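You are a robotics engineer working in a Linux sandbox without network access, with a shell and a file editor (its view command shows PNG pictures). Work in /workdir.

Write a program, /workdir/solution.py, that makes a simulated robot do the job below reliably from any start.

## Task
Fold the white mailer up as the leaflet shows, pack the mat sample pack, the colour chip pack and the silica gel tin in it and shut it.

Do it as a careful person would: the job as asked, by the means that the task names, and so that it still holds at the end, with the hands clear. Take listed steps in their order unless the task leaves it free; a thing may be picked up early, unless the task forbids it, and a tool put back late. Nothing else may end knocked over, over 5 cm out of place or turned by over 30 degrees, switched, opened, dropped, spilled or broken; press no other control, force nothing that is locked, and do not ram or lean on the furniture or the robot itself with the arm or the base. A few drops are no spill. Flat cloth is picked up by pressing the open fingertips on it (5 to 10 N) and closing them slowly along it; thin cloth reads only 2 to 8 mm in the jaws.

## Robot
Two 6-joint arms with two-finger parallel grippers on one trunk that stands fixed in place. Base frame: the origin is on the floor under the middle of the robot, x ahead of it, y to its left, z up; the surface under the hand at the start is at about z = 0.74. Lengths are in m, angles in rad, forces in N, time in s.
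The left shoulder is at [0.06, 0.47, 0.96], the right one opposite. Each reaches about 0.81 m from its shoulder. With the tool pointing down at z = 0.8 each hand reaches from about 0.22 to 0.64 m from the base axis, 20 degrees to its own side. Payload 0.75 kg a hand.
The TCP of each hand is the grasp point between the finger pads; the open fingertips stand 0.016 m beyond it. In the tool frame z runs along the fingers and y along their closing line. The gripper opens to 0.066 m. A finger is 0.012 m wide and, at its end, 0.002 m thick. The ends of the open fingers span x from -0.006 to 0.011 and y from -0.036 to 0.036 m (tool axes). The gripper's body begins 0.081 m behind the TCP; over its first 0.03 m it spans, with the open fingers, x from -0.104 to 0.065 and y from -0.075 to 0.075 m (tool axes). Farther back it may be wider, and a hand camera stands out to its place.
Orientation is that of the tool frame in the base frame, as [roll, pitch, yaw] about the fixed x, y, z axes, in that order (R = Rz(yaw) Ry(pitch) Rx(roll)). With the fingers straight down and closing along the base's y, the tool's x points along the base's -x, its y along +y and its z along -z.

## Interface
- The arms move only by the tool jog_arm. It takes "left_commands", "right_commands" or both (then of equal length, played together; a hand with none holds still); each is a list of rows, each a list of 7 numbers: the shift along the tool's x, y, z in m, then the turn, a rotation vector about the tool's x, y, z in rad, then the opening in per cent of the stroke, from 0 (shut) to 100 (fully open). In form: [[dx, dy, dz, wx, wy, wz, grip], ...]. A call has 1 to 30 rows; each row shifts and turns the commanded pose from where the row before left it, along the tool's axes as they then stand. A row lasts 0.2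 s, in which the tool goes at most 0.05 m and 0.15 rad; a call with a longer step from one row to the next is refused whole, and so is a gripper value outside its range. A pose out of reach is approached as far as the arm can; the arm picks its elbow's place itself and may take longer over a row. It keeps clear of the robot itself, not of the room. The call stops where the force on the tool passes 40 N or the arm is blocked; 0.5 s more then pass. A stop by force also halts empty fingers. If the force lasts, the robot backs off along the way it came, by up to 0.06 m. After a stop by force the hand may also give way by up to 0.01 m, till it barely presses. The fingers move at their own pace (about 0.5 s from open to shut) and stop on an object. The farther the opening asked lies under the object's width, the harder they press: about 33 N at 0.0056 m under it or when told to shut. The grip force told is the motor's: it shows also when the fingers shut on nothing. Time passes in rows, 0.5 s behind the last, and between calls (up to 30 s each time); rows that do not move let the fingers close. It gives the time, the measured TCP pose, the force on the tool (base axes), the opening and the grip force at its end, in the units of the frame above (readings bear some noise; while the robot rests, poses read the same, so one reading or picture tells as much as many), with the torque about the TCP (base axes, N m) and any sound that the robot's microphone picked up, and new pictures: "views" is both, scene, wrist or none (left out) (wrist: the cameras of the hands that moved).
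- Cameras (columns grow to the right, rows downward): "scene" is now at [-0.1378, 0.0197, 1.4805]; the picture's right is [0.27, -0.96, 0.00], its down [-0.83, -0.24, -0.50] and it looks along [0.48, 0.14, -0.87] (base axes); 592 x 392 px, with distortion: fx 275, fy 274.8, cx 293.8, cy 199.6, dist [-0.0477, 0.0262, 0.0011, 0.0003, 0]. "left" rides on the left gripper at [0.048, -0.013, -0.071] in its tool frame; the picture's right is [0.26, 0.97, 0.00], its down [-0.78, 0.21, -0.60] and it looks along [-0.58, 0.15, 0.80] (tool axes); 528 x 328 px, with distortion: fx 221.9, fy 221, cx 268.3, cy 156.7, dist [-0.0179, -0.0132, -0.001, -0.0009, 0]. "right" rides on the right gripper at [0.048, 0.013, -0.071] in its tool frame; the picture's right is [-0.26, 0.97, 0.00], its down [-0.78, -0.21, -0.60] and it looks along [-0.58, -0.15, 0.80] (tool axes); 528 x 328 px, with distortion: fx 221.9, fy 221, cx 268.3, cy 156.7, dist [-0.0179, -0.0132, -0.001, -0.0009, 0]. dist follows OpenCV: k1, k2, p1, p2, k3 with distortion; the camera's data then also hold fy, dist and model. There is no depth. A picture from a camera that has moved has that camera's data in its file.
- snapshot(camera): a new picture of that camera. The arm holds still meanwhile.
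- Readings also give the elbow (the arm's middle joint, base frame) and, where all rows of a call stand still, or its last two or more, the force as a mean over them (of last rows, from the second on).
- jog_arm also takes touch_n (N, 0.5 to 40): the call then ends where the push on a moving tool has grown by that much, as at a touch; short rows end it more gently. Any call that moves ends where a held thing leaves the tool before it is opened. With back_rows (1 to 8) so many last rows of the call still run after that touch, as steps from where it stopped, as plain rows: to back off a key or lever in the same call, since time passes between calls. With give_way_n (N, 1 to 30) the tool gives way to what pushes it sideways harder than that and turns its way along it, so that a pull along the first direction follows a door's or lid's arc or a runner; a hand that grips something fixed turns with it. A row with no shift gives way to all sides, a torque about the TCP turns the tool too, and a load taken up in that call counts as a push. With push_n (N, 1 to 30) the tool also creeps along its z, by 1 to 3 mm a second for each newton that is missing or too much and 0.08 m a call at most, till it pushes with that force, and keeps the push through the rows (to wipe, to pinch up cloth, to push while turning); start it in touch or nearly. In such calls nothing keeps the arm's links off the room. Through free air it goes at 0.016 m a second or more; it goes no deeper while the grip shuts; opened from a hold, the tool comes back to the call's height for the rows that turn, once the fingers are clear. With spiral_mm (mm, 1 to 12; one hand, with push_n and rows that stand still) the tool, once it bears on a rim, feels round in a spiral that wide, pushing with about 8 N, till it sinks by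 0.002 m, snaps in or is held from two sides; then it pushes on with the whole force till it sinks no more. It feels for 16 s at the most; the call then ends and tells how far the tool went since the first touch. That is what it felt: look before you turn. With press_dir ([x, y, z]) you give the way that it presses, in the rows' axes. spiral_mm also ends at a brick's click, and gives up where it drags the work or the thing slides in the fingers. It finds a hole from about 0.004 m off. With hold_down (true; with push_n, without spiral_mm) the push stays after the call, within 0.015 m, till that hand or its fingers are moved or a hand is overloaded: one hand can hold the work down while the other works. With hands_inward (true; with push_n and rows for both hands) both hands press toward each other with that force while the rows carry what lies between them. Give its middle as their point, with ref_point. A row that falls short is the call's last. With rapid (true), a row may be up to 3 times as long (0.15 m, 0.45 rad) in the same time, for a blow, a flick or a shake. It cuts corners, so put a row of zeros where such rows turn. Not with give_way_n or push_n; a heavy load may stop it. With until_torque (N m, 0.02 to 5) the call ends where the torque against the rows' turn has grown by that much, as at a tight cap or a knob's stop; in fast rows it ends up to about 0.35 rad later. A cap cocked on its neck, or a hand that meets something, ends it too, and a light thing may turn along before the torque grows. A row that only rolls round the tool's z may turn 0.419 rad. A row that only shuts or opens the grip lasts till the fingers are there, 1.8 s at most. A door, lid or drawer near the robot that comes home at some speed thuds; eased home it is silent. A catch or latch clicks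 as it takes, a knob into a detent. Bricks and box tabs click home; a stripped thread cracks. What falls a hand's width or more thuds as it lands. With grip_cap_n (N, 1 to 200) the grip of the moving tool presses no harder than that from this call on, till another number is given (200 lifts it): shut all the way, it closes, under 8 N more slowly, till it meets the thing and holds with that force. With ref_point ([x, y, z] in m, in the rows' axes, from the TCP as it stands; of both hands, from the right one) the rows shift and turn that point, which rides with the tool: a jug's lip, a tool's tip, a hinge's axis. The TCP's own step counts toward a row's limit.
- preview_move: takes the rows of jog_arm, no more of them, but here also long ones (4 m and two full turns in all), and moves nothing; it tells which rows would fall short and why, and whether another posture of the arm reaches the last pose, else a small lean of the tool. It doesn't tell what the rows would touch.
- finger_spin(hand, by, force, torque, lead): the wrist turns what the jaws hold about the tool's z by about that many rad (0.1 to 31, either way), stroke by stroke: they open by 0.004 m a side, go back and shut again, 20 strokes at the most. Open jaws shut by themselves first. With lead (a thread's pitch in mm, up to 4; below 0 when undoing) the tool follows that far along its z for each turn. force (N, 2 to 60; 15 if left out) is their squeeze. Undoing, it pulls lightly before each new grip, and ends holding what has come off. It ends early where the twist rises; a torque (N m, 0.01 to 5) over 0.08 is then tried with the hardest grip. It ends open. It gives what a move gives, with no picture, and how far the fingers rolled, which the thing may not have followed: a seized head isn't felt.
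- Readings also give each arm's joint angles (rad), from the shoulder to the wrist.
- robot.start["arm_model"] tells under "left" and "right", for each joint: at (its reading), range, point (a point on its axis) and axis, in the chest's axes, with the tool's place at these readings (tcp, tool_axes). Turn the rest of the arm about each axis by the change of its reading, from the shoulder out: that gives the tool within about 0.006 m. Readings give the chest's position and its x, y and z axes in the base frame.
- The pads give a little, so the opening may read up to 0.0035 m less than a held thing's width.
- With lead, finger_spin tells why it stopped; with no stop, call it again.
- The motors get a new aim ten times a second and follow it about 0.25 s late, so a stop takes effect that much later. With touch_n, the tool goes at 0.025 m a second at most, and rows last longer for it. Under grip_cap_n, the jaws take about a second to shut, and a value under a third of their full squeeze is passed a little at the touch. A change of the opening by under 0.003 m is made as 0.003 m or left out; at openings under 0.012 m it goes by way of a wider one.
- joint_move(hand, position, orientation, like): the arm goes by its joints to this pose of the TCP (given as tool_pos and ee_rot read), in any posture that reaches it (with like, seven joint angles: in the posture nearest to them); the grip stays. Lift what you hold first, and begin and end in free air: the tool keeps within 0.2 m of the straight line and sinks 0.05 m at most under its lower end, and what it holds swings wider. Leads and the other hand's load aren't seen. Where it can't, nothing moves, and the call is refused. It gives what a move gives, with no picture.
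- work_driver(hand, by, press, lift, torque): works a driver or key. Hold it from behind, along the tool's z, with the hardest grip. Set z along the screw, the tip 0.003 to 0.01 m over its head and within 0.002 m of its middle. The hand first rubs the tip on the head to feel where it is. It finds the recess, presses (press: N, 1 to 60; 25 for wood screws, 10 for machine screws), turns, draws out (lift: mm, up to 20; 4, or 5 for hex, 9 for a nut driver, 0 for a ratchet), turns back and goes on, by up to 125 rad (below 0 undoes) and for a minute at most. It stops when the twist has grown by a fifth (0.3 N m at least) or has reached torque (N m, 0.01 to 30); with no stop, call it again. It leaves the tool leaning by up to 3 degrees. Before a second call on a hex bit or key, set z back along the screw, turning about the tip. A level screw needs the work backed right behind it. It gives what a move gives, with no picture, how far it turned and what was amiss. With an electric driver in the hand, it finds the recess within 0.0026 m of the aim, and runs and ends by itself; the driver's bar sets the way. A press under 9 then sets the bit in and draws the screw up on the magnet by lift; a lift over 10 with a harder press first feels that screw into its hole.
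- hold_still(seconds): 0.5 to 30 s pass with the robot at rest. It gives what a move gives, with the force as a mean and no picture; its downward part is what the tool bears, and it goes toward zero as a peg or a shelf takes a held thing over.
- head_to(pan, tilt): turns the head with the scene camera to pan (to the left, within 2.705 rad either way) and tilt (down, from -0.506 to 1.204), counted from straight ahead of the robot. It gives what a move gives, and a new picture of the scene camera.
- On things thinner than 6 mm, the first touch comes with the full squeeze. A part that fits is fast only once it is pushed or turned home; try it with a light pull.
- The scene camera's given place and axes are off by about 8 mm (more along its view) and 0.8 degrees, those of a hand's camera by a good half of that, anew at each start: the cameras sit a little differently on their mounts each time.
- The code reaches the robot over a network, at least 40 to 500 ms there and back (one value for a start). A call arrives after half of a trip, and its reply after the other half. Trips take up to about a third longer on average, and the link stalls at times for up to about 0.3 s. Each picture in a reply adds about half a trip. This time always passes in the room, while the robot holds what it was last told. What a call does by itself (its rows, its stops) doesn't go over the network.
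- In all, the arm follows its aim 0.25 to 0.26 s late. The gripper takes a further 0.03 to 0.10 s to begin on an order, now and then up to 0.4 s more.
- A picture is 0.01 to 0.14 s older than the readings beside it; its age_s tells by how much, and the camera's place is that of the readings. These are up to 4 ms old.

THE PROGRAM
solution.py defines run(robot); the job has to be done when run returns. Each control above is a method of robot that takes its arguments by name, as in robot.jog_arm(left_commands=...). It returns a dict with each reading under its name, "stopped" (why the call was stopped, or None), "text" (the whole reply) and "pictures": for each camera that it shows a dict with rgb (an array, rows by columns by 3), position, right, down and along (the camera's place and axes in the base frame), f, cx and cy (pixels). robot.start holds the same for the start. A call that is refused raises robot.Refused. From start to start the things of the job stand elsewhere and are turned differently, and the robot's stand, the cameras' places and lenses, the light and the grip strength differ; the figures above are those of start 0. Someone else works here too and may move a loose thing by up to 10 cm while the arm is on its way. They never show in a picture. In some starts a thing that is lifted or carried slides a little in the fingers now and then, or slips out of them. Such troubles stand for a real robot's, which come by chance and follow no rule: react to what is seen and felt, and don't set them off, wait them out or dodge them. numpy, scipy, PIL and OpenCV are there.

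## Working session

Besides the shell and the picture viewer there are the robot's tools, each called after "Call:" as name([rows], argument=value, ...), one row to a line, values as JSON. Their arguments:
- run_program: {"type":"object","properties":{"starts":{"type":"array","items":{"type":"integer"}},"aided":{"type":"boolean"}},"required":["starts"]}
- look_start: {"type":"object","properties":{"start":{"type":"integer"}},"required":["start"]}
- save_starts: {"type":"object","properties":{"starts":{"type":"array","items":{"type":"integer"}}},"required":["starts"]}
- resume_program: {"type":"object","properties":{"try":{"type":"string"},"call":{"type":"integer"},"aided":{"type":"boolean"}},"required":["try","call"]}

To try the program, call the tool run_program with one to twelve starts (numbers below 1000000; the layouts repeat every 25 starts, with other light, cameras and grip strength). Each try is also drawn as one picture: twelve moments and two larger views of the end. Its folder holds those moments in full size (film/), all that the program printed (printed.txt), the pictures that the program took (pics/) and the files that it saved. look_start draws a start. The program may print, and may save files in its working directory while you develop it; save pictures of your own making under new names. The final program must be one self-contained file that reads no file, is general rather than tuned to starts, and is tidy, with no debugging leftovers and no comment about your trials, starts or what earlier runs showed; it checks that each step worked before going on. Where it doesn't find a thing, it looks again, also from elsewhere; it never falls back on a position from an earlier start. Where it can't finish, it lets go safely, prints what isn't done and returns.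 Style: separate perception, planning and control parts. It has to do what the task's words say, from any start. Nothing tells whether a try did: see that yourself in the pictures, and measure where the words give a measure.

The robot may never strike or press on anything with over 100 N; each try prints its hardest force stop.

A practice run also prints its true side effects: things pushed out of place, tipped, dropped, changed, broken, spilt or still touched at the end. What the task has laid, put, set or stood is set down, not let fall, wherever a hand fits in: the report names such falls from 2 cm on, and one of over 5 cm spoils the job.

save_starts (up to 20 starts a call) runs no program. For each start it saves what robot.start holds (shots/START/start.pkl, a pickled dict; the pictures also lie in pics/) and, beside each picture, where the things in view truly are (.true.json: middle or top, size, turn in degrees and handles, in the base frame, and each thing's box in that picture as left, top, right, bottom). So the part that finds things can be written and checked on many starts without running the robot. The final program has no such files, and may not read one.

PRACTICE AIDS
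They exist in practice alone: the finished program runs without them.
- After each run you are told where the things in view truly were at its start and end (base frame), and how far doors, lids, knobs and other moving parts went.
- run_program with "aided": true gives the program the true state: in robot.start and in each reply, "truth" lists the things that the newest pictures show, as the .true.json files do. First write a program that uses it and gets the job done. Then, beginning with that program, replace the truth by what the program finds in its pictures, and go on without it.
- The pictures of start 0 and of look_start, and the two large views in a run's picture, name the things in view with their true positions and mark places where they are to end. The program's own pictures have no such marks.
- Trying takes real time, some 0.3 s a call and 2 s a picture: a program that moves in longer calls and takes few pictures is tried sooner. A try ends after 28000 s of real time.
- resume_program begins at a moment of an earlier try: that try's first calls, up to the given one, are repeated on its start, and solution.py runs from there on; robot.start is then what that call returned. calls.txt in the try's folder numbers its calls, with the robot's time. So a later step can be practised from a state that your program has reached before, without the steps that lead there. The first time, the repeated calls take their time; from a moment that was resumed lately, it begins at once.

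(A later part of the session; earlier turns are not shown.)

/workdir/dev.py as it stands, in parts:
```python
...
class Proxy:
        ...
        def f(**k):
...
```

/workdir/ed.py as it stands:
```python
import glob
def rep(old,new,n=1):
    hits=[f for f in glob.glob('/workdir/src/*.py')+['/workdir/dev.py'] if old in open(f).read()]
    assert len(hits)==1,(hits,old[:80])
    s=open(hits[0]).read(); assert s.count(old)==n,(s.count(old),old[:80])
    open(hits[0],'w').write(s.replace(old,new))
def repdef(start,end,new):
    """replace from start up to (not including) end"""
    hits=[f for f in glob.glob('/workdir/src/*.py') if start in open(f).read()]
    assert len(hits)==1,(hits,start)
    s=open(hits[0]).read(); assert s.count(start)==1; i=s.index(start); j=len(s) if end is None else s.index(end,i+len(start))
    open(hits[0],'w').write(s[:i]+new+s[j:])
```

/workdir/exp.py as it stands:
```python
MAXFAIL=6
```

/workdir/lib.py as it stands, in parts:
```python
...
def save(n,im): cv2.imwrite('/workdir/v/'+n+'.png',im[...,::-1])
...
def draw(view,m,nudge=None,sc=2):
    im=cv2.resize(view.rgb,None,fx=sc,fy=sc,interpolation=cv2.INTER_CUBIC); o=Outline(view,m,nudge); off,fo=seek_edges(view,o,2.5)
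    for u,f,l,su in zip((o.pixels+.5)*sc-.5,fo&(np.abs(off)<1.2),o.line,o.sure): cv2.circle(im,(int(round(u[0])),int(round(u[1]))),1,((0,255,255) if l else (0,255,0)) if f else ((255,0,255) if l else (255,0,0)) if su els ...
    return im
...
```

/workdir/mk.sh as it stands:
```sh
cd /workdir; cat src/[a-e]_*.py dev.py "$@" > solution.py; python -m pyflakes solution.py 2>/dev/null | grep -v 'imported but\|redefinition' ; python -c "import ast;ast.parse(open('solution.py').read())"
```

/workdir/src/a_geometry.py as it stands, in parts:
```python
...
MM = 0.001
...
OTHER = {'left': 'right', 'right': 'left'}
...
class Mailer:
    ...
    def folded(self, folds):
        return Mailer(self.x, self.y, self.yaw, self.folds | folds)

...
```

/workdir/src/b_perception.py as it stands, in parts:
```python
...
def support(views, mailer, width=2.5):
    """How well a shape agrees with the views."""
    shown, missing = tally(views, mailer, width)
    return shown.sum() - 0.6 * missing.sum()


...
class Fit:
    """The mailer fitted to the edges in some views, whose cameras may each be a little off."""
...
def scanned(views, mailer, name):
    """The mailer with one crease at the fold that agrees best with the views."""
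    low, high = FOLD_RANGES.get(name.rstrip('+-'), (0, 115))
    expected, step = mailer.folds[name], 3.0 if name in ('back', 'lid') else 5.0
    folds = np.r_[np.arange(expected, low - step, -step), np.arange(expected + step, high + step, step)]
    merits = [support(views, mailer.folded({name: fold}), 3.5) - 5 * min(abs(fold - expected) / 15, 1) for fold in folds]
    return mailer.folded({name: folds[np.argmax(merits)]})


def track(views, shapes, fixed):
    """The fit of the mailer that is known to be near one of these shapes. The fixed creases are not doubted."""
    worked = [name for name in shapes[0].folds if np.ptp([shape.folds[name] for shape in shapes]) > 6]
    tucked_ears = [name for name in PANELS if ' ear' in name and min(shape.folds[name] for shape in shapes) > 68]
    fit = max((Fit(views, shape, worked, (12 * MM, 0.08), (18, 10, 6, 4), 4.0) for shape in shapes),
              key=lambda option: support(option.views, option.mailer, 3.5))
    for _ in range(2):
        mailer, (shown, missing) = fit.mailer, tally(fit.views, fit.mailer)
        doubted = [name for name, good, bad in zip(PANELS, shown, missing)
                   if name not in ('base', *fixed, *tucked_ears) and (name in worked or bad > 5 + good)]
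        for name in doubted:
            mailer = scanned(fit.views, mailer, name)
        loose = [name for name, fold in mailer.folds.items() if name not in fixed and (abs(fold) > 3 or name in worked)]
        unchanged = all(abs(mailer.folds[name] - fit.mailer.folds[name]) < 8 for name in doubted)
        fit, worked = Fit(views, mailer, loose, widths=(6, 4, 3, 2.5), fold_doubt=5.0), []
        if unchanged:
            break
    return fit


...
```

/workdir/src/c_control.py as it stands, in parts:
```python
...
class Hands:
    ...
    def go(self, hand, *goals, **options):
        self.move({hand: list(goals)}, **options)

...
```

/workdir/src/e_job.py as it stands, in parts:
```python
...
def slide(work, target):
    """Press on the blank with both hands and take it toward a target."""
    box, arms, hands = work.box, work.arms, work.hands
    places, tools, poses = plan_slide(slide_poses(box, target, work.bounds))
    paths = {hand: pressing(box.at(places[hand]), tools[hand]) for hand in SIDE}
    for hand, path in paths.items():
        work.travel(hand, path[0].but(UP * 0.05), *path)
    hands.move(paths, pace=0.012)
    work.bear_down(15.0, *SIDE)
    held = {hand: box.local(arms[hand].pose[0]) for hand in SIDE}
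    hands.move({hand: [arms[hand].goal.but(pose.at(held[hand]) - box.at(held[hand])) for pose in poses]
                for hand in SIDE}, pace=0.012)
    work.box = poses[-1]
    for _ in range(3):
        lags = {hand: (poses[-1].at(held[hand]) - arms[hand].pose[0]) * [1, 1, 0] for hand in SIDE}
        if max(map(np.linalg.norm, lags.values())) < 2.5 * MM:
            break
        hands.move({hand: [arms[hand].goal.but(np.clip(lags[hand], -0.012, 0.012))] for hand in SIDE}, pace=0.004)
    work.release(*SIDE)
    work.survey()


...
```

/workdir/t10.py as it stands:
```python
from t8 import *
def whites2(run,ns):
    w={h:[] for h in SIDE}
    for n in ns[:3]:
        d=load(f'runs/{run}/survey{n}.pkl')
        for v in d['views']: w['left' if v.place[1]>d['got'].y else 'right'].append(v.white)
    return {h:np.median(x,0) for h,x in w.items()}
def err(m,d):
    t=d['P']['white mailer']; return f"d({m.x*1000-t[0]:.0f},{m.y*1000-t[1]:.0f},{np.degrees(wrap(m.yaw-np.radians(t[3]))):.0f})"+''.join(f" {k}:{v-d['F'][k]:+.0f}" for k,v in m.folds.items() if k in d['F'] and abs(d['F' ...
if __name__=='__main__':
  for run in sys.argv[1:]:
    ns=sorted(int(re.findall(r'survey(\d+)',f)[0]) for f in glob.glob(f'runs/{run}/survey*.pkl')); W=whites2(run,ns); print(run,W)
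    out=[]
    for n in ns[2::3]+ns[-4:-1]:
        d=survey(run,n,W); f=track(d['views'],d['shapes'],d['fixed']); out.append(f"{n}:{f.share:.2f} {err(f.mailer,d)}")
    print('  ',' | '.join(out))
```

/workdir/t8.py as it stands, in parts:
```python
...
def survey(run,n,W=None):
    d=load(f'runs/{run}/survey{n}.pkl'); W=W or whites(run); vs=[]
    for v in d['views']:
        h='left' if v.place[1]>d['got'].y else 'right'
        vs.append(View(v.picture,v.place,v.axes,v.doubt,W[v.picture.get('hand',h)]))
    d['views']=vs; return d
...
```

```bash
cd /workdir && grep -n -B6 -A6 "TROUBLE 10[67]" runs/117_start59/log.txt runs/117_start51/log.txt | cut -c1-330 | sed 's/^runs.117_//' ; grep -n -B3 -A3 "TROUBLE 13" runs/117_start67/log.txt | cut -c1-300; grep -n "ears in" -B2 runs/117_start67/log.txt runs/117_start72/log.txt | cut -c1-300| sed 's/^runs.117_//'; cat s2.sh
```

```text
51-   inbox 1256 silic (array([ 2,  1, 35]), 0) true (array([10,  7, 43]), 0, np.float64(0.0))
52-1232 pack silica gel tin 14s: true[425 -11 783 -89   0]
53-1256 set lid upright 67s:  [422,-9,-89,t0] B=90 F=89 w+=6 | d(-5,5,0)  359/926 352/893 336/888
54:   TROUBLE 1358 the mailer cannot be made out turn_wings_in:2316 survey:1781 l e[3 1 2] F[-1 0 1] o66.0 gNone r e[-1 1 0] F[3 -1 0] o65.9 gNone [421,-8,-88,t0] B=91 F=90 lid=37 w+=87 w-=87
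55-1307 turn wings in 86s:  [421,-8,-88,t0] B=91 F=90 lid=37 w+=87 w-=87 | d(-4,4,-1)  326/990 336/1017 354/1079
56:   TROUBLE 1396 the mailer cannot be made out survey:1781 l e[2 0 1] F[-2 -2 1] o66.0 gNone r e[0 0 0] F[3 -2 0] o65.9 gNone [421,-8,-88,t0] B=91 F=90 lid=37 w+=87 w-=87
57-1366 find mailer again 43s:  [421,-8,-88,t0] B=91 F=90 lid=37 w+=87 w-=87 | d(-4,4,-1)  250/1016 328/1021 310/1011
58-stop before find the mailer again 1404
59-calls 1404 time 1741 cpu 288
start67/log.txt-24-429 raise back wall 51s:  [426,-5,-87,t0] B=79 F=87 FE+=-11 FE-=-11 i+=15 i-=16 w+=7 | d(-4,5,-0) w+:0 706/1072
start67/log.txt-25-469 raise back wall 73s:  [420,-6,-89,t0] B=88 BE+=-14 BE-=-14 F=86 FE+=-11 FE-=-11 i+=15 i-=16 w+=7 | d(-5,5,-0)  781/1169
start67/log.txt:26:515 turn left ears in 98s:  [420,-6,-89,t0] B=76 BE+=-13 BE-=82 F=80 FE+=-11 FE-=78 i+=15 i-=16 w+=7 | d(-5,4,-0)  730/997
start67/log.txt:27:594 turn right ears in 135s:  [420,-6,-89,t0] B=72 BE+=85 BE-=82 F=81 FE+=80 FE-=78 i+=15 i-=16 w+=7 | d(-5,5,-0) FE+:0 675/1013
start67/log.txt:28:676 turn right ears in 56s:  [420,-6,-89,t0] B=72 BE+=85 BE-=82 F=79 FE+=82 FE-=78 i+=15 i-=16 w+=7 | d(-5,5,-0) FE+:0 686/1009
start67/log.txt:29:722 turn right ears in 50s:  [419,-5,-89,t0] B=72 BE+=85 BE-=82 F=79 FE+=82 FE-=78 i+=15 i-=16 w+=7 | d(-5,4,-0) FE+:0 681/1030
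start67/log.txt:30:769 turn right ears in 69s:  [420,-5,-89,t0] B=72 BE+=85 BE-=81 F=79 FE+=82 FE-=78 i+=15 i-=16 w+=7 | d(-6,4,-0)  661/1008
--
start72/log.txt-25-   MOVED 503 white  [435.  10. 741. -87.   0.] -> [426.   9. 742. -88.   0.]
start72/log.txt-26-468 raise back wall 75s:  [427,8,-88,t0] B=87 BE+=-11 BE-=-11 F=88 FE+=-14 FE-=-14 i+=16 i-=16 lid=3 w+=7 | d(-8,-6,-1)  709/1063
start72/log.txt:27:515 turn left ears in 117s:  [427,7,-88,t0] B=76 BE+=-11 BE-=79 F=82 FE+=-14 FE-=78 i+=16 i-=16 lid=3 w+=7 | d(-8,-7,-1)  716/1016
start72/log.txt:28:598 turn right ears in 129s:  [427,8,-88,t0] B=70 BE+=82 BE-=79 F=83 FE+=78 FE-=78 i+=16 i-=16 lid=3 w+=7 | d(-9,-7,-1) FE+:-1 710/1037
start72/log.txt:29:680 turn right ears in 64s:  [427,8,-88,t0] B=70 BE+=82 BE-=79 F=81 FE+=80 FE-=78 i+=16 i-=16 lid=3 w+=7 | d(-8,-7,-1)  697/977
# anomalies of the last N runs
cd /workdir; for d in $(ls -d runs/* | tail -${1:-1}); do python - $d <<'P'
import sys,re,collections
L=open(sys.argv[1]+'/log.txt').read().split('\n'); C=collections.defaultdict(list); out=[]
for l in L:
    m=re.match(r'(\d+) (.*?) \d+s:',l)
    if m:
        w=m.group(2).replace(' sample pack','').replace('colour chip pack','chips').replace('silica gel ','').replace(' wall','').replace('right','R').replace('left','L').replace(' to its place','').replace('calibrate arms','cal').replace(' inner','').replace(' mailer','')
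        C[w].append(m.group(1))
    elif l.startswith('   TROUBLE'): out.append(re.sub(r'a move ended early: stopped|the commanded pose[a-z ]*|\(the readings[a-z ]*|the force on the tool passed its limit at |[lr] e\[.*g[\d.None]+ ','',l)[10:200])
    elif l.startswith('   MOVED'):
        if 'white' not in l and not re.search(r'7[5-9]\d\. ',l): out.append(re.sub(r'\s+',' ',l)[:90])
    elif l.startswith(('END None','calls','   ! ','   inbox','    .')) or not l: pass
    else: out.append(l[:230])
N={'raise front':2,'raise back':2,'squares':2,'slide':3}
print('##',sys.argv[1][5:],'; '.join(f"{k} {','.join(v)}" for k,v in C.items() if len(v)>N.get(k,1) and k!='find again')); print('\n'.join(out))
P
done
```

```bash
cd /workdir && ls runs/117_start72/survey*.pkl | sed 's/.*survey//;s/.pkl//' | sort -n | tr '\n' ' '; cat > t11.py <<'E'
from t10 import *
for run,n in (('117_start67',676),('117_start67',722),('117_start67',769),('117_start72',680)):
    ns=sorted(int(re.findall(r'survey(\d+)',f)[0]) for f in glob.glob(f'runs/{run}/survey*.pkl')); W=whites2(run,ns)
    d=survey(run,n,W); f=track(d['views'],d['shapes'],d['fixed']); print(run,n,f.share,err(f.mailer,d))
    print({a:round(support(f.views,f.mailer.folded({'front ear+':a}),3.5)) for a in (-20,-11,-5,0,5,10,20,40,60,70,75,80,85,90)})
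ims=[draw(v,f.mailer.folded({'front ear+':80})) for v in f.views]
save('ear',np.vstack([np.hstack(ims[:2]),np.hstack(ims[2:4])]))
E
python t11.py; grep -n "TROUBLE" runs/117_start59/log.txt runs/117_start51/log.txt | cut -c1-400; grep "shut lid" -B3 -A1 runs/117_start51/log.txt runs/117_start59/log.txt | cut -c1-260
```

```text
135 164 192 235 272 311 331 369 389 425 468 515 598 680 727 764 802 839 902 932 970 1034 1132 1161 1189 1245 1262 117_start67 676 0.8073770491803278 d(-5,5,-0)
{-20: 678, -11: 705, -5: 716, 0: 750, 5: 739, 10: 725, 20: 721, 40: 728, 60: 737, 70: 740, 75: 744, 80: 756, 85: 751, 90: 732}
117_start67 722 0.7931747673216132 d(-5,5,-0)
{-20: 667, -11: 698, -5: 716, 0: 742, 5: 741, 10: 729, 20: 717, 40: 724, 60: 725, 70: 734, 75: 740, 80: 750, 85: 759, 90: 739}
117_start67 769 0.8117283950617284 d(-4,5,-0)
{-20: 684, -11: 708, -5: 725, 0: 743, 5: 752, 10: 748, 20: 733, 40: 743, 60: 741, 70: 752, 75: 758, 80: 769, 85: 775, 90: 759}
117_start72 680 0.6753875968992248 d(-9,-7,-1) front ear+:-79
{-20: 576, -11: 599, -5: 618, 0: 662, 5: 627, 10: 621, 20: 622, 40: 623, 60: 627, 70: 630, 75: 638, 80: 647, 85: 641, 90: 637}
runs/117_start59/log.txt:42:   TROUBLE 1100 a move ended early: stopped in row 1 (right hand): the held thing left the tool; the commanded pose is now the measured  shut_lid:2358 creep:2621 creep:1044 persist:1058 l e[0 0 0] F[1 1 -3] o65.9 g0.1 r e[0 0 0] F[0 0 1] o32.3 g2.4 [429,-4,-87,t0] B=91 F=90 lid=44 tuck=124 w+=88 w-=88
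runs/117_start51/log.txt-1010 turn wings in 55s:  [428,-7,-87,t0] B=91 F=90 lid=39 w+=88 w-=87 | d(-4,-4,-1) i-:89 463/957
runs/117_start51/log.txt-1039 bend tuck flap 48s:  [428,-8,-87,t0] B=91 F=90 lid=38 tuck=53 w+=87 w-=87 | d(-4,-4,-0) i-:89 520/894
runs/117_start51/log.txt-   ! 1099 stopped in row 2 (right hand): the held thing left the tool; the commanded pose is now the measured one
runs/117_start51/log.txt:1070 shut lid 73s:  [429,-9,-86,t0] B=91 F=90 lid=51 tuck=72 w+=88 w-=88 | d(-3,-5,-1) i-:89 495/739
runs/117_start51/log.txt:1126 shut lid 65s:  [429,-11,-86,t0] B=91 F=89 lid=88 tuck=91 w+=89 w-=89 | d(-2,-4,-1) w-:94 i-:89 656/964
runs/117_start51/log.txt-1177 press lid home 26s:  [429,-11,-86,t0] B=91 F=89 lid=91 tuck=88 w+=89 w-=89 | d(-2,-5,-1) w-:95 i-:89 607/947
--
runs/117_start59/log.txt-   ! 1100 stopped in row 1 (right hand): the held thing left the tool; the commanded pose is now the measured one
runs/117_start59/log.txt-   TROUBLE 1100 a move ended early: stopped in row 1 (right hand): the held thing left the tool; the commanded pose is now the measured  shut_lid:2358 creep:2621 creep:1044 persist:1058 l e[0 0 0] F[1 1 -3] o65.9 g0.1 r e[0 0 0] F[0 0 
runs/117_start59/log.txt-   MOVED 1105 white  [425.  -5. 741. -87.   0.] -> [433.  -4. 741. -87.   0.]
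runs/117_start59/log.txt:1064 shut lid 39s:  [433,-4,-87,t0] B=90 F=90 lid=39 tuck=71 w+=87 w-=87 | d(-10,-1,-1) tuck:53
runs/117_start59/log.txt-1108 find mailer again 10s:  [433,-4,-87,t0] B=90 F=90 lid=39 tuck=71 w+=87 w-=87 | d(-5,-1,-1)  462/701
runs/117_start59/log.txt:1115 shut lid 64s:  [431,-6,-87,t0] B=90 F=89 lid=90 tuck=90 w+=89 w-=89 | d(-3,-2,-0) w-:95 641/990
runs/117_start59/log.txt-1167 press lid home 27s:  [431,-6,-87,t0] B=91 F=89 lid=91 tuck=88 w+=89 w-=89 | d(-3,-2,-0) w-:95 611/963
```

View /workdir/v/ear.png

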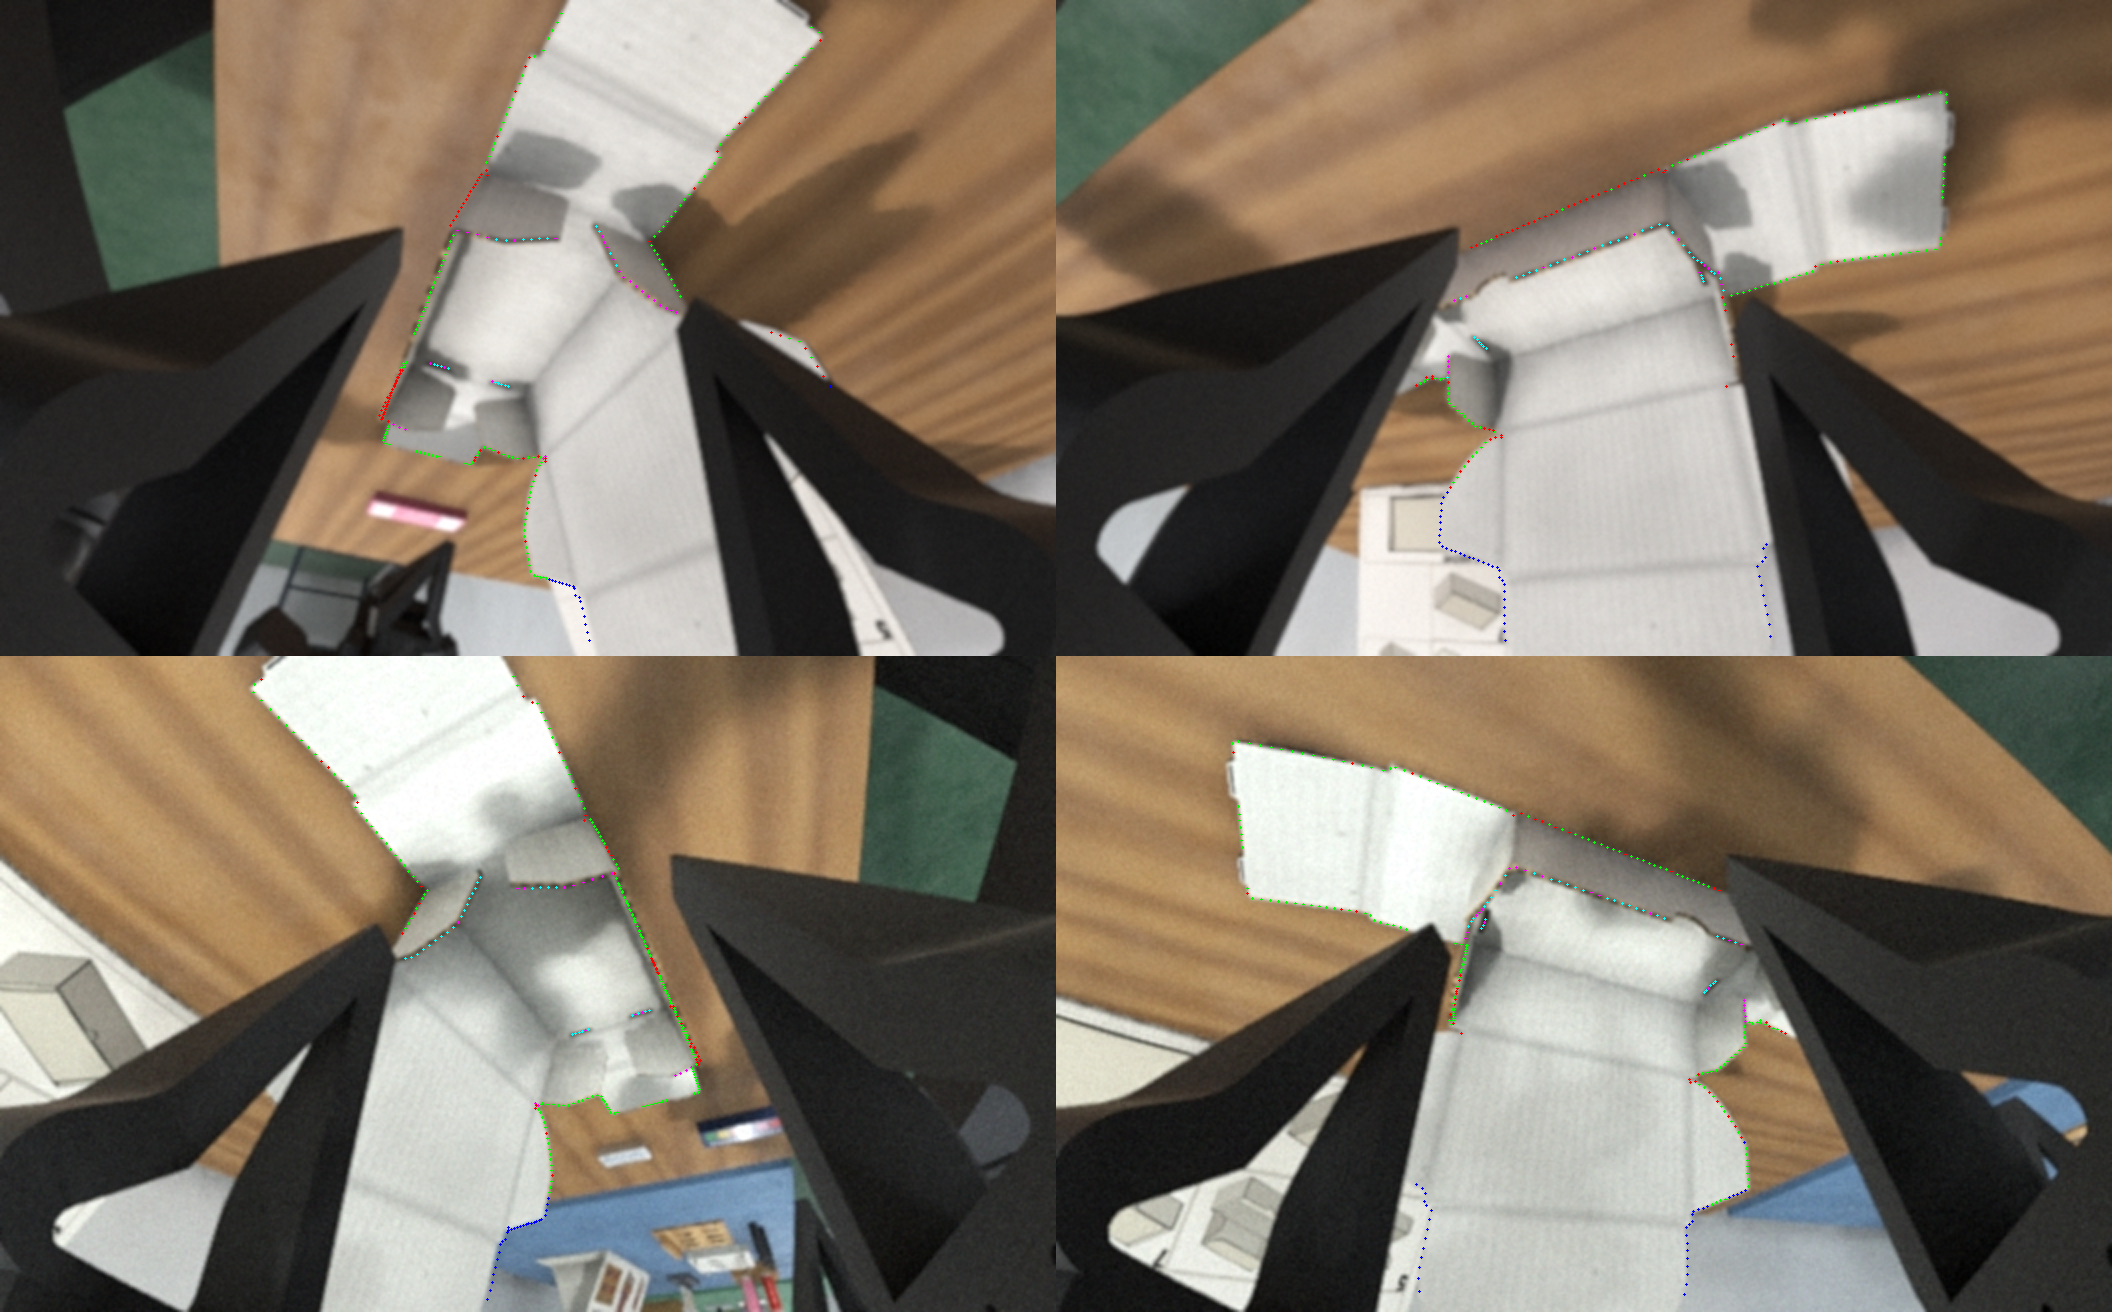

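```bash
cd /workdir && python - <<'E'
from ed import *
rep("merits = [support(views, mailer.folded({name: fold}), 3.5) - 5 * min(abs(fold - expected) / 15, 1) for fold in folds]",
    "merits = [support(views, mailer.folded({name: fold}), 3.5) - min(abs(fold - expected) / 3, 20) for fold in folds]")
rep("""        for _ in range(3):
            try:
                return self.go(hand, *goals, **options)
            except Slip:
                self.go(OTHER[hand], hold)
""","""        for slips in range(4):
            with suppress(Slip):
                if slips:
                    self.go(OTHER[hand], hold)
                self.go(hand, *goals, **options)
                return
""")
E
cat > t12.py <<'E'
from t10 import *
for run in sys.argv[1:]:
    ns=sorted(int(re.findall(r'survey(\d+)',f)[0]) for f in glob.glob(f'runs/{run}/survey*.pkl')); W=whites2(run,ns); out=[]
    for n in ns:
        d=survey(run,n,W); f=track(d['views'],d['shapes'],d['fixed'])
        a=[f"{k}:{v:.0f}/{d['got'].folds[k]:.0f}/{d['F'].get(k,999):.0f}" for k,v in f.mailer.folds.items() if abs(v-d['got'].folds[k])>7 or abs(v-d['F'].get(k,v))>12 and k not in d['fixed']]
        if a or f.share<.48: out.append(f"{n} {f.share:.2f} "+' '.join(a))
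    print(run,' | '.join(out),flush=True)
E
(timeout 560 python t12.py 117_start72 117_start59 117_start51 117_start65 > o1.txt &  timeout 560 python t12.py 117_start67 117_start61 113_start19 113_start25 > o2.txt; wait); cat o1.txt o2.txt
```

```text
117_start72 369 0.75 front ear+:-5/28/-6 wing+:12/37/7 | 680 0.68 front ear+:-1/-1/78 | 970 0.47  | 1161 0.48 
117_start59 1167 0.65 lid:83/91/90
117_start51 
117_start65 417 0.78 wing+:7/0/7
117_start67 168 0.81 tuck:0/8/-0 | 337 0.86 wing+:7/0/7 | 469 0.85 wing+:8/0/7 | 676 0.81 front ear+:80/0/80 | 722 0.79 front ear+:83/0/82 | 769 0.81 front ear+:83/0/82 | 1358 0.55 wing+:91/82/87 | 1374 0.47 
117_start61 441 0.76 front ear+:-11/0/-11 wing+:0/7/7 front ear-:-10/-2/-11
113_start19 1273 0.61 lid:85/93/91 tuck:92/82/88
113_start25 786 0.58 wing+:8/0/7
```

```bash
cd /workdir && python - <<'E'
from ed import *
rep("""    fit = max((Fit(views, shape, worked, (12 * MM, 0.08), (18, 10, 6, 4), 4.0) for shape in shapes),
              key=lambda option: support(option.views, option.mailer, 3.5))
""","""    fits = [Fit(views, shape, worked, (12 * MM, 0.08), (18, 10, 6, 4), 4.0) for shape in shapes]
    fit = max(fits, key=lambda option: support(option.views, option.mailer, 3.5) + 20 * (option is fits[0]))
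""")
rep('''"""The fit of the mailer that is known to be near one of these shapes. The fixed creases are not doubted."""''','''"""The fit of a mailer that is near one of these shapes, most likely the first. Fixed creases are not doubted."""''')
E
(timeout 560 python t12.py 117_start72 117_start59 117_start51 117_start65 > o1.txt &  timeout 560 python t12.py 117_start67 117_start53 113_start19 113_start27 > o2.txt; wait); cat o1.txt o2.txt; sh mk.sh exp.py
```

```text
117_start72 369 0.75 front ear+:-5/28/-6 wing+:12/37/7 | 680 0.68 front ear+:-1/-1/78 | 970 0.47  | 1161 0.48 
117_start59 1167 0.65 lid:83/91/90
117_start51 
117_start65 
117_start67 168 0.80 tuck:0/8/-0 | 337 0.86 wing+:7/0/7 | 469 0.85 wing+:8/0/7 | 676 0.81 front ear+:80/0/80 | 722 0.79 front ear+:83/0/82 | 769 0.81 front ear+:83/0/82 | 1358 0.55 wing+:91/82/87 | 1374 0.47 
117_start53 
113_start19 1273 0.61 lid:85/93/91 tuck:92/82/88
113_start27 
```

Call:
run_program(starts=[74,75,77,79,80,81,85,89,91,93,94,98], aided=true)

```text
start 74: the program ran to its end; ended at 1932 s after 1078 calls; force stops 0; side effects: none; picture: runs/118_start74/film.png
truly, at the start (base frame, m): white mailer middle [0.331, 0.057, 0.741], turned -92.0 degrees; mat sample pack middle [0.515, -0.262, 0.748], turned 73.0 degrees; white mailer inside top [0.335, 0.057, 0.743], turned -92.0 degrees; colour chip pack middle [0.494, 0.244, 0.748], turned 26.0 degrees; silica gel tin middle [0.415, 0.365, 0.748], turned 150.0 degrees; white mailer right front ear middle [0.245, -0.058, 0.741], turned to -0.0 degrees (shut 90.0, open 0.0); white mailer right outer wall middle [0.326, -0.072, 0.741], turned to -0.0 degrees (shut 90.0, open 0.0); white mailer right wall top middle [0.324, -0.106, 0.741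], turned to 0.0 degrees (shut 90.0, open 0.0); white mailer right inner wall middle [0.323, -0.139, 0.741], turned to 0.0 degrees (shut 90.0, open 0.0); white mailer front wall middle [0.248, 0.06, 0.741], turned to -0.0 degrees (shut 90.0, open 0.0); white mailer right back ear middle [0.408, -0.064, 0.741], turned to 0.0 degrees (shut 90.0, open 0.0); white mailer left wall top middle [0.338, 0.22, 0.741], turned to 0.0 degrees (shut 90.0, open 0.0); white mailer left inner wall middle [0.339, 0.253, 0.741], turned to 0.0 degrees (shut 90.0, open 0.0); white mailer back wall middle [0.414, 0.053, 0.741], turned to -0.0 degrees (shut 90.0, open 0.0); white mailer left outer wall middle [0.337, 0.186, 0.741], turned to -0.0 degrees (shut 90.0, open 0.0); white mailer left back ear middle [0.418, 0.171, 0.741], turned to 0.0 degrees (shut 90.0, open 0.0)
truly, at the end (base frame, m): white mailer left wall top middle [0.413, 0.092, 0.803], turned to 83.3 degrees (shut 90.0, open 0.0); white mailer right wall top middle [0.421, -0.099, 0.803], turned to 89.4 degrees (shut 90.0, open 0.0); white mailer left front ear middle [0.384, 0.09, 0.771], turned to 89.5 degrees (shut 90.0, open 0.0); white mailer left outer wall middle [0.413, 0.095, 0.772], turned to 89.6 degrees (shut 90.0, open 0.0); white mailer left inner wall middle [0.413, 0.088, 0.773], turned to 96.0 degrees (shut 90.0, open 0.0); white mailer left lid wing middle [0.415, 0.084, 0.778], turned to 89.0 degrees (shut 90.0, open 0.0); white mailer right inner wall middle [0.421, -0.095, 0.773], turned to 90.0 degrees (shut 90.0, open 0.0)
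truly, parts that move: white mailer right front ear turns from 90 (shut) to 0 (open) degrees: -0 at the start, -26.2 to 133.5 on the way, 89.4 at the end; white mailer right outer wall turns from 90 (shut) to 0 (open) degrees: -0 at the start, -0.2 to 90.4 on the way, 89.5 at the end; white mailer right wall top turns from 90 (shut) to 0 (open) degrees: 0 at the start, 0 to 98.4 on the way, 89.4 at the end; white mailer right inner wall turns from 90 (shut) to 0 (open) degrees: 0 at the start, 0 to 110.6 on the way, 90 at the end; white mailer front wall turns from 90 (shut) to 0 (open) degrees: -0 at the start, -0 to 145.8 on the way, 89.2 at the end; white mailer right back ear turns from 90 (shut) to 0 (open) degrees: 0 at the start, -27.4 to 143.9 on the way, 89.5 at the end; white mailer left wall top turns from 90 (shut) to 0 (open) degrees: 0 at the start, -0.3 to 94.7 on the way, 83.3 at the end; white mailer left inner wall turns from 90 (shut) to 0 (open) degrees: 0 at the start, 0 to 110.9 on the way, 96 at the end
Could not pack the mat sample pack: the mat sample pack is not where it was.

start 75: the program ran to its end; ended at 2124 s after 1085 calls; force stops 0; side effects: none; picture: runs/118_start75/film.png
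truly, at the start (base frame, m): white mailer middle [0.358, 0.015, 0.741], turned -119.0 degrees; mat sample pack middle [0.509, -0.293, 0.748], turned -3.0 degrees; white mailer inside top [0.362, 0.013, 0.743], turned -119.0 degrees; colour chip pack middle [0.315, 0.342, 0.748], turned 50.0 degrees; silica gel tin middle [0.536, 0.235, 0.748], turned -117.0 degrees; white mailer right outer wall middle [0.295, -0.097, 0.741], turned to -0.0 degrees (shut 90.0, open 0.0); white mailer right back ear middle [0.371, -0.128, 0.741], turned to 0.0 degrees (shut 90.0, open 0.0); white mailer right wall top middle [0.278, -0.127, 0.741], turned to 0.0 degrees (shut 90.0, open 0.0); white mailer right inner wall middle [0.262, -0.156, 0.741], turned to 0.0 degrees (shut 90.0, open 0.0); white mailer back wall middle [0.431, -0.026, 0.741], turned to -0.0 degrees (shut 90.0, open 0.0); white mailer right front ear middle [0.229, -0.048, 0.741], turned to -0.0 degrees (shut 90.0, open 0.0); white mailer right lid wing middle [0.448, -0.161, 0.741], turned to 0.0 degrees (shut 90.0, open 0.0); white mailer left front ear middle [0.345, 0.158, 0.741], turned to -0.0 degrees (shut 90.0, open 0.0); white mailer front wall middle [0.286, 0.056, 0.741], turned to 0.0 degrees (shut 90.0, open 0.0); white mailer left wall top middle [0.438, 0.157, 0.741], turned to 0.0 degrees (shut 90.0, open 0.0); white mailer left outer wall middle [0.421, 0.128, 0.741], turned to -0.0 degrees (shut 90.0, open 0.0)
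truly, at the end (base frame, m): white mailer right wall top middle [0.407, -0.099, 0.803], turned to 86.8 degrees (shut 90.0, open 0.0); white mailer left wall top middle [0.414, 0.091, 0.803], turned to 83.0 degrees (shut 90.0, open 0.0); white mailer left front ear middle [0.384, 0.092, 0.771], turned to 89.5 degrees (shut 90.0, open 0.0); white mailer right outer wall middle [0.407, -0.103, 0.772], turned to 89.6 degrees (shut 90.0, open 0.0); white mailer right inner wall middle [0.407, -0.095, 0.773], turned to 92.5 degrees (shut 90.0, open 0.0); white mailer left outer wall middle [0.414, 0.094, 0.772], turned to 89.6 degrees (shut 90.0, open 0.0); white mailer left inner wall middle [0.414, 0.087, 0.773], turned to 96.3 degrees (shut 90.0, open 0.0); white mailer left lid wing middle [0.415, 0.083, 0.778], turned to 89.0 degrees (shut 90.0, open 0.0)
truly, parts that move: white mailer right outer wall turns from 90 (shut) to 0 (open) degrees: -0 at the start, -0.2 to 90.4 on the way, 89.6 at the end; white mailer right back ear turns from 90 (shut) to 0 (open) degrees: 0 at the start, -36.1 to 140.7 on the way, 89.5 at the end; white mailer right wall top turns from 90 (shut) to 0 (open) degrees: 0 at the start, -0.1 to 98.4 on the way, 86.8 at the end; white mailer right inner wall turns from 90 (shut) to 0 (open) degrees: 0 at the start, 0 to 110.2 on the way, 92.5 at the end; white mailer back wall turns from 90 (shut) to 0 (open) degrees: -0 at the start, -0.3 to 150.1 on the way, 91.2 at the end; white mailer right front ear turns from 90 (shut) to 0 (open) degrees: -0 at the start, -25.8 to 138.2 on the way, 89.4 at the end; white mailer right lid wing turns from 90 (shut) to 0 (open) degrees: 0 at the start, 0 to 96.4 on the way, 89 at the end; white mailer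 left front ear turns from 90 (shut) to 0 (open) degrees: -0 at the start, -25.8 to 133.5 on the way, 89.5 at the end

start 77: the program ran to its end; ended at 2447 s after 1217 calls; force stops 1, the hardest at 40 N; side effects: none; picture: runs/118_start77/film.png
truly, at the start (base frame, m): white mailer middle [0.324, -0.12, 0.741], turned -132.0 degrees; mat sample pack middle [0.402, -0.416, 0.748], turned 45.0 degrees; white mailer inside top [0.327, -0.123, 0.743], turned -132.0 degrees; colour chip pack middle [0.425, 0.288, 0.748], turned -54.0 degrees; silica gel tin middle [0.511, 0.147, 0.748], turned -39.0 degrees; white mailer back wall middle [0.386, -0.175, 0.741], turned to -0.0 degrees (shut 90.0, open 0.0); white mailer left front ear middle [0.341, 0.022, 0.741], turned to -0.0 degrees (shut 90.0, open 0.0); white mailer lid middle [0.447, -0.229, 0.741], turned to -0.0 degrees (shut 90.0, open 0.0); white mailer right back ear middle [0.307, -0.262, 0.741], turned to 0.0 degrees (shut 90.0, open 0.0); white mailer left wall top middle [0.432, 0.002, 0.741], turned to 0.0 degrees (shut 90.0, open 0.0); white mailer left inner wall middle [0.454, 0.027, 0.741], turned to 0.0 degrees (shut 90.0, open 0.0); white mailer right lid wing middle [0.375, -0.311, 0.741], turned to 0.0 degrees (shut 90.0, open 0.0); white mailer left outer wall middle [0.41, -0.023, 0.741], turned to -0.0 degrees (shut 90.0, open 0.0); white mailer left back ear middle [0.463, -0.086, 0.741], turned to 0.0 degrees (shut 90.0, open 0.0); white mailer right outer wall middle [0.238, -0.216, 0.741], turned to -0.0 degrees (shut 90.0, open 0.0); white mailer left lid wing middle [0.52, -0.147, 0.741], turned to 0.0 degrees (shut 90.0, open 0.0)
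truly, at the end (base frame, m): white mailer right wall top middle [0.431, -0.101, 0.803], turned to 90.3 degrees (shut 90.0, open 0.0); white mailer left wall top middle [0.424, 0.089, 0.803], turned to 88.4 degrees (shut 90.0, open 0.0); white mailer left front ear middle [0.394, 0.088, 0.771], turned to 89.4 degrees (shut 90.0, open 0.0); white mailer left outer wall middle [0.424, 0.092, 0.772], turned to 89.5 degrees (shut 90.0, open 0.0); white mailer right inner wall middle [0.431, -0.097, 0.773], turned to 89.1 degrees (shut 90.0, open 0.0); white mailer left lid wing middle [0.426, 0.081, 0.778], turned to 89.0 degrees (shut 90.0, open 0.0)
truly, parts that move: white mailer back wall turns from 90 (shut) to 0 (open) degrees: -0 at the start, -0.4 to 148.3 on the way, 91.2 at the end; white mailer left front ear turns from 90 (shut) to 0 (open) degrees: -0 at the start, -27.9 to 128.6 on the way, 89.4 at the end; white mailer lid turns from 90 (shut) to 0 (open) degrees: -0 at the start, -61.6 to 91.4 on the way, 91.4 at the end; white mailer right back ear turns from 90 (shut) to 0 (open) degrees: 0 at the start, -28.3 to 141.7 on the way, 89.5 at the end; white mailer left wall top turns from 90 (shut) to 0 (open) degrees: 0 at the start, -0.7 to 95.7 on the way, 88.4 at the end; white mailer left inner wall turns from 90 (shut) to 0 (open) degrees: 0 at the start, 0 to 110.8 on the way, 91 at the end; white mailer right lid wing turns from 90 (shut) to 0 (open) degrees: 0 at the start, 0 to 97.2 on the way, 89 at the end; white mailer left outer wall turns from 90 (shut) to 0 (open) degrees: -0 at the start, -0.2 to 90.5 on the way, 89.5 at the end
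Could not raise the front wall: a move ended early: stopped in row 1 (left hand): the force on the tool passed its limit at 40 N (the readings are from after the stop); the commanded pose is now the measured one.
Could not raise the back wall: the right hand does not reach all the way.

start 79: the program ran to its end; ended at 1956 s after 1103 calls; force stops 1, the hardest at 40 N; side effects: none; picture: runs/118_start79/film.png
truly, at the start (base frame, m): white mailer middle [0.317, 0.014, 0.741], turned -81.0 degrees; mat sample pack middle [0.493, -0.233, 0.748], turned -106.0 degrees; white mailer inside top [0.321, 0.014, 0.743], turned -81.0 degrees; colour chip pack middle [0.463, 0.312, 0.748], turned 12.0 degrees; silica gel tin middle [0.326, 0.387, 0.748], turned 12.0 degrees; white mailer left lid wing middle [0.461, 0.149, 0.741], turned to 0.0 degrees (shut 90.0, open 0.0); white mailer left back ear middle [0.378, 0.144, 0.741], turned to 0.0 degrees (shut 90.0, open 0.0); white mailer left inner wall middle [0.285, 0.207, 0.741], turned to 0.0 degrees (shut 90.0, open 0.0); white mailer left wall top middle [0.29, 0.174, 0.741], turned to 0.0 degrees (shut 90.0, open 0.0); white mailer right front ear middle [0.256, -0.116, 0.741], turned to -0.0 degrees (shut 90.0, open 0.0); white mailer front wall middle [0.235, 0.0, 0.741], turned to -0.0 degrees (shut 90.0, open 0.0); white mailer left outer wall middle [0.296, 0.141, 0.741], turned to -0.0 degrees (shut 90.0, open 0.0); white mailer right outer wall middle [0.338, -0.113, 0.741], turned to -0.0 degrees (shut 90.0, open 0.0); white mailer right wall top middle [0.344, -0.147, 0.741], turned to 0.0 degrees (shut 90.0, open 0.0); white mailer right back ear middle [0.417, -0.089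, 0.741], turned to 0.0 degrees (shut 90.0, open 0.0); white mailer back wall middle [0.399, 0.027, 0.741], turned to -0.0 degrees (shut 90.0, open 0.0)
truly, at the end (base frame, m): white mailer right wall top middle [0.415, -0.098, 0.802], turned to 91.0 degrees (shut 90.0, open 0.0); white mailer left wall top middle [0.407, 0.092, 0.802], turned to 91.0 degrees (shut 90.0, open 0.0); white mailer right outer wall middle [0.415, -0.102, 0.772], turned to 89.5 degrees (shut 90.0, open 0.0); white mailer left front ear middle [0.377, 0.091, 0.771], turned to 89.4 degrees (shut 90.0, open 0.0); white mailer right inner wall middle [0.415, -0.095, 0.772], turned to 88.3 degrees (shut 90.0, open 0.0); white mailer left outer wall middle [0.407, 0.095, 0.772], turned to 89.5 degrees (shut 90.0, open 0.0); white mailer left inner wall middle [0.407, 0.088, 0.772], turned to 88.3 degrees (shut 90.0, open 0.0); white mailer left lid wing middle [0.409, 0.084, 0.778], turned to 89.0 degrees (shut 90.0, open 0.0)
truly, parts that move: white mailer left lid wing turns from 90 (shut) to 0 (open) degrees: 0 at the start, 0 to 96.6 on the way, 89 at the end; white mailer left back ear turns from 90 (shut) to 0 (open) degrees: 0 at the start, -28.4 to 137.4 on the way, 89.5 at the end; white mailer left inner wall turns from 90 (shut) to 0 (open) degrees: 0 at the start, 0 to 110.6 on the way, 88.3 at the end; white mailer left wall top turns from 90 (shut) to 0 (open) degrees: 0 at the start, 0 to 96 on the way, 91 at the end; white mailer right front ear turns from 90 (shut) to 0 (open) degrees: -0 at the start, -26.6 to 132.4 on the way, 89.4 at the end; white mailer front wall turns from 90 (shut) to 0 (open) degrees: -0 at the start, -0 to 145.9 on the way, 89.2 at the end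; white mailer left outer wall turns from 90 (shut) to 0 (open) degrees: -0 at the start, -0.2 to 90.5 on the way, 89.5 at the end; white mailer right outer wall turns from 90 (shut) to 0 (open) degrees: -0 at the start, -0.1 to 90.4 on the way, 89.5 at the end
Could not raise the front wall: a move ended early: stopped in row 1 (left hand): the force on the tool passed its limit at 40 N (the readings are from after the stop); the commanded pose is now the measured one.

start 80: the program ran to its end; ended at 2543 s after 1207 calls; force stops 1, the hardest at 40 N; side effects: none; picture: runs/118_start80/film.png
truly, at the start (base frame, m): white mailer middle [0.268, 0.029, 0.741], turned -99.0 degrees; mat sample pack middle [0.519, -0.276, 0.748], turned 151.0 degrees; white mailer inside top [0.272, 0.029, 0.743], turned -99.0 degrees; colour chip pack middle [0.528, 0.235, 0.748], turned 35.0 degrees; silica gel tin middle [0.358, 0.313, 0.748], turned -143.0 degrees; white mailer left inner wall middle [0.298, 0.223, 0.741], turned to 0.0 degrees (shut 90.0, open 0.0); white mailer left wall top middle [0.293, 0.19, 0.741], turned to 0.0 degrees (shut 90.0, open 0.0); white mailer right back ear middle [0.33, -0.1, 0.741], turned to 0.0 degrees (shut 90.0, open 0.0); white mailer back wall middle [0.35, 0.016, 0.741], turned to -0.0 degrees (shut 90.0, open 0.0); white mailer right lid wing middle [0.413, -0.104, 0.741], turned to 0.0 degrees (shut 90.0, open 0.0); white mailer left back ear middle [0.367, 0.133, 0.741], turned to 0.0 degrees (shut 90.0, open 0.0); white mailer lid middle [0.43, 0.004, 0.741], turned to -0.0 degrees (shut 90.0, open 0.0); white mailer left outer wall middle [0.288, 0.157, 0.741], turned to -0.0 degrees (shut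 90.0, open 0.0); white mailer right outer wall middle [0.248, -0.098, 0.741], turned to -0.0 degrees (shut 90.0, open 0.0); white mailer right wall top middle [0.242, -0.132, 0.741], turned to 0.0 degrees (shut 90.0, open 0.0); white mailer left lid wing middle [0.447, 0.112, 0.741], turned to 0.0 degrees (shut 90.0, open 0.0)
truly, at the end (base frame, m): white mailer right wall top middle [0.431, -0.107, 0.802], turned to 93.4 degrees (shut 90.0, open 0.0); white mailer right outer wall middle [0.431, -0.11, 0.772], turned to 89.6 degrees (shut 90.0, open 0.0); white mailer right inner wall middle [0.431, -0.103, 0.772], turned to 86.0 degrees (shut 90.0, open 0.0); white mailer left wall top middle [0.417, 0.083, 0.803], turned to 90.1 degrees (shut 90.0, open 0.0); white mailer left front ear middle [0.387, 0.081, 0.771], turned to 89.4 degrees (shut 90.0, open 0.0); white mailer left outer wall middle [0.417, 0.086, 0.772], turned to 89.5 degrees (shut 90.0, open 0.0); white mailer left inner wall middle [0.417, 0.079, 0.773], turned to 89.2 degrees (shut 90.0, open 0.0); white mailer left lid wing middle [0.419, 0.075, 0.778], turned to 88.9 degrees (shut 90.0, open 0.0)
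truly, parts that move: white mailer left inner wall turns from 90 (shut) to 0 (open) degrees: 0 at the start, 0 to 112.7 on the way, 89.2 at the end; white mailer left wall top turns from 90 (shut) to 0 (open) degrees: 0 at the start, 0 to 97.8 on the way, 90.1 at the end; white mailer right back ear turns from 90 (shut) to 0 (open) degrees: 0 at the start, -26.7 to 138.7 on the way, 89.5 at the end; white mailer back wall turns from 90 (shut) to 0 (open) degrees: -0 at the start, -0.4 to 147.3 on the way, 91.2 at the end; white mailer right lid wing turns from 90 (shut) to 0 (open) degrees: 0 at the start, 0 to 96.2 on the way, 88.9 at the end; white mailer left back ear turns from 90 (shut) to 0 (open) degrees: 0 at the start, -26.7 to 137.9 on the way, 89.5 at the end; white mailer lid turns from 90 (shut) to 0 (open) degrees: -0 at the start, -62.3 to 91.4 on the way, 91.4 at the end; white mailer left outer wall turns from 90 (shut) to 0 (open) degrees: -0 at the start, -0.2 to 90.4 on the way, 89.5 at the end
Could not raise the front wall: a move ended early: stopped in row 1 (left hand): the force on the tool passed its limit at 40 N (the readings are from after the stop); the commanded pose is now the measured one.

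start 81: the program ran to its end; ended at 1952 s after 1089 calls; force stops 0; side effects: none; picture: runs/118_start81/film.png
truly, at the start (base frame, m): white mailer middle [0.356, -0.043, 0.741], turned -142.0 degrees; mat sample pack middle [0.337, -0.43, 0.748], turned -19.0 degrees; white mailer inside top [0.359, -0.046, 0.743], turned -142.0 degrees; colour chip pack middle [0.303, 0.26, 0.748], turned -153.0 degrees; silica gel tin middle [0.55, 0.212, 0.748], turned -124.0 degrees; white mailer right back ear middle [0.314, -0.18, 0.741], turned to 0.0 degrees (shut 90.0, open 0.0); white mailer left front ear middle [0.399, 0.094, 0.741], turned to -0.0 degrees (shut 90.0, open 0.0); white mailer right outer wall middle [0.255, -0.123, 0.741], turned to -0.0 degrees (shut 90.0, open 0.0); white mailer back wall middle [0.408, -0.109, 0.741], turned to -0.0 degrees (shut 90.0, open 0.0); white mailer right wall top middle [0.228, -0.144, 0.741], turned to 0.0 degrees (shut 90.0, open 0.0); white mailer front wall middle [0.305, 0.022, 0.741], turned to 0.0 degrees (shut 90.0, open 0.0); white mailer right lid wing middle [0.372, -0.24, 0.741], turned to 0.0 degrees (shut 90.0, open 0.0); white mailer right inner wall middle [0.202, -0.164, 0.741], turned to 0.0 degrees (shut 90.0, open 0.0); white mailer right front ear middle [0.213, -0.052, 0.741], turned to -0.0 degrees (shut 90.0, open 0.0); white mailer lid middle [0.458, -0.173, 0.741], turned to -0.0 degrees (shut 90.0, open 0.0); white mailer left outer wall middle [0.458, 0.036, 0.741], turned to -0.0 degrees (shut 90.0, open 0.0)
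truly, at the end (base frame, m): white mailer right wall top middle [0.415, -0.096, 0.803], turned to 89.8 degrees (shut 90.0, open 0.0); white mailer left wall top middle [0.408, 0.094, 0.803], turned to 90.1 degrees (shut 90.0, open 0.0); white mailer left front ear middle [0.379, 0.093, 0.771], turned to 89.4 degrees (shut 90.0, open 0.0); white mailer right outer wall middle [0.415, -0.1, 0.772], turned to 89.5 degrees (shut 90.0, open 0.0); white mailer left outer wall middle [0.408, 0.097, 0.772], turned to 89.5 degrees (shut 90.0, open 0.0); white mailer right inner wall middle [0.415, -0.093, 0.773], turned to 89.5 degrees (shut 90.0, open 0.0); white mailer left inner wall middle [0.408, 0.09, 0.773], turned to 89.2 degrees (shut 90.0, open 0.0); white mailer left lid wing middle [0.41, 0.086, 0.778], turned to 89.0 degrees (shut 90.0, open 0.0)
truly, parts that move: white mailer right back ear turns from 90 (shut) to 0 (open) degrees: 0 at the start, -28.2 to 137.6 on the way, 89.5 at the end; white mailer left front ear turns from 90 (shut) to 0 (open) degrees: -0 at the start, -18.3 to 134.8 on the way, 89.4 at the end; white mailer right outer wall turns from 90 (shut) to 0 (open) degrees: -0 at the start, -0.1 to 90.4 on the way, 89.5 at the end; white mailer back wall turns from 90 (shut) to 0 (open) degrees: -0 at the start, -0.4 to 148.3 on the way, 91.2 at the end; white mailer right wall top turns from 90 (shut) to 0 (open) degrees: 0 at the start, -0.3 to 98.3 on the way, 89.8 at the end; white mailer front wall turns from 90 (shut) to 0 (open) degrees: 0 at the start, 0 to 142.9 on the way, 89.2 at the end; white mailer right lid wing turns from 90 (shut) to 0 (open) degrees: 0 at the start, 0 to 97 on the way, 89 at the end; white mailer right inner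 wall turns from 90 (shut) to 0 (open) degrees: 0 at the start, 0 to 105.8 on the way, 89.5 at the end

start 85: the program ran to its end; ended at 2100 s after 1149 calls; force stops 0; side effects: none; picture: runs/118_start85/film.png
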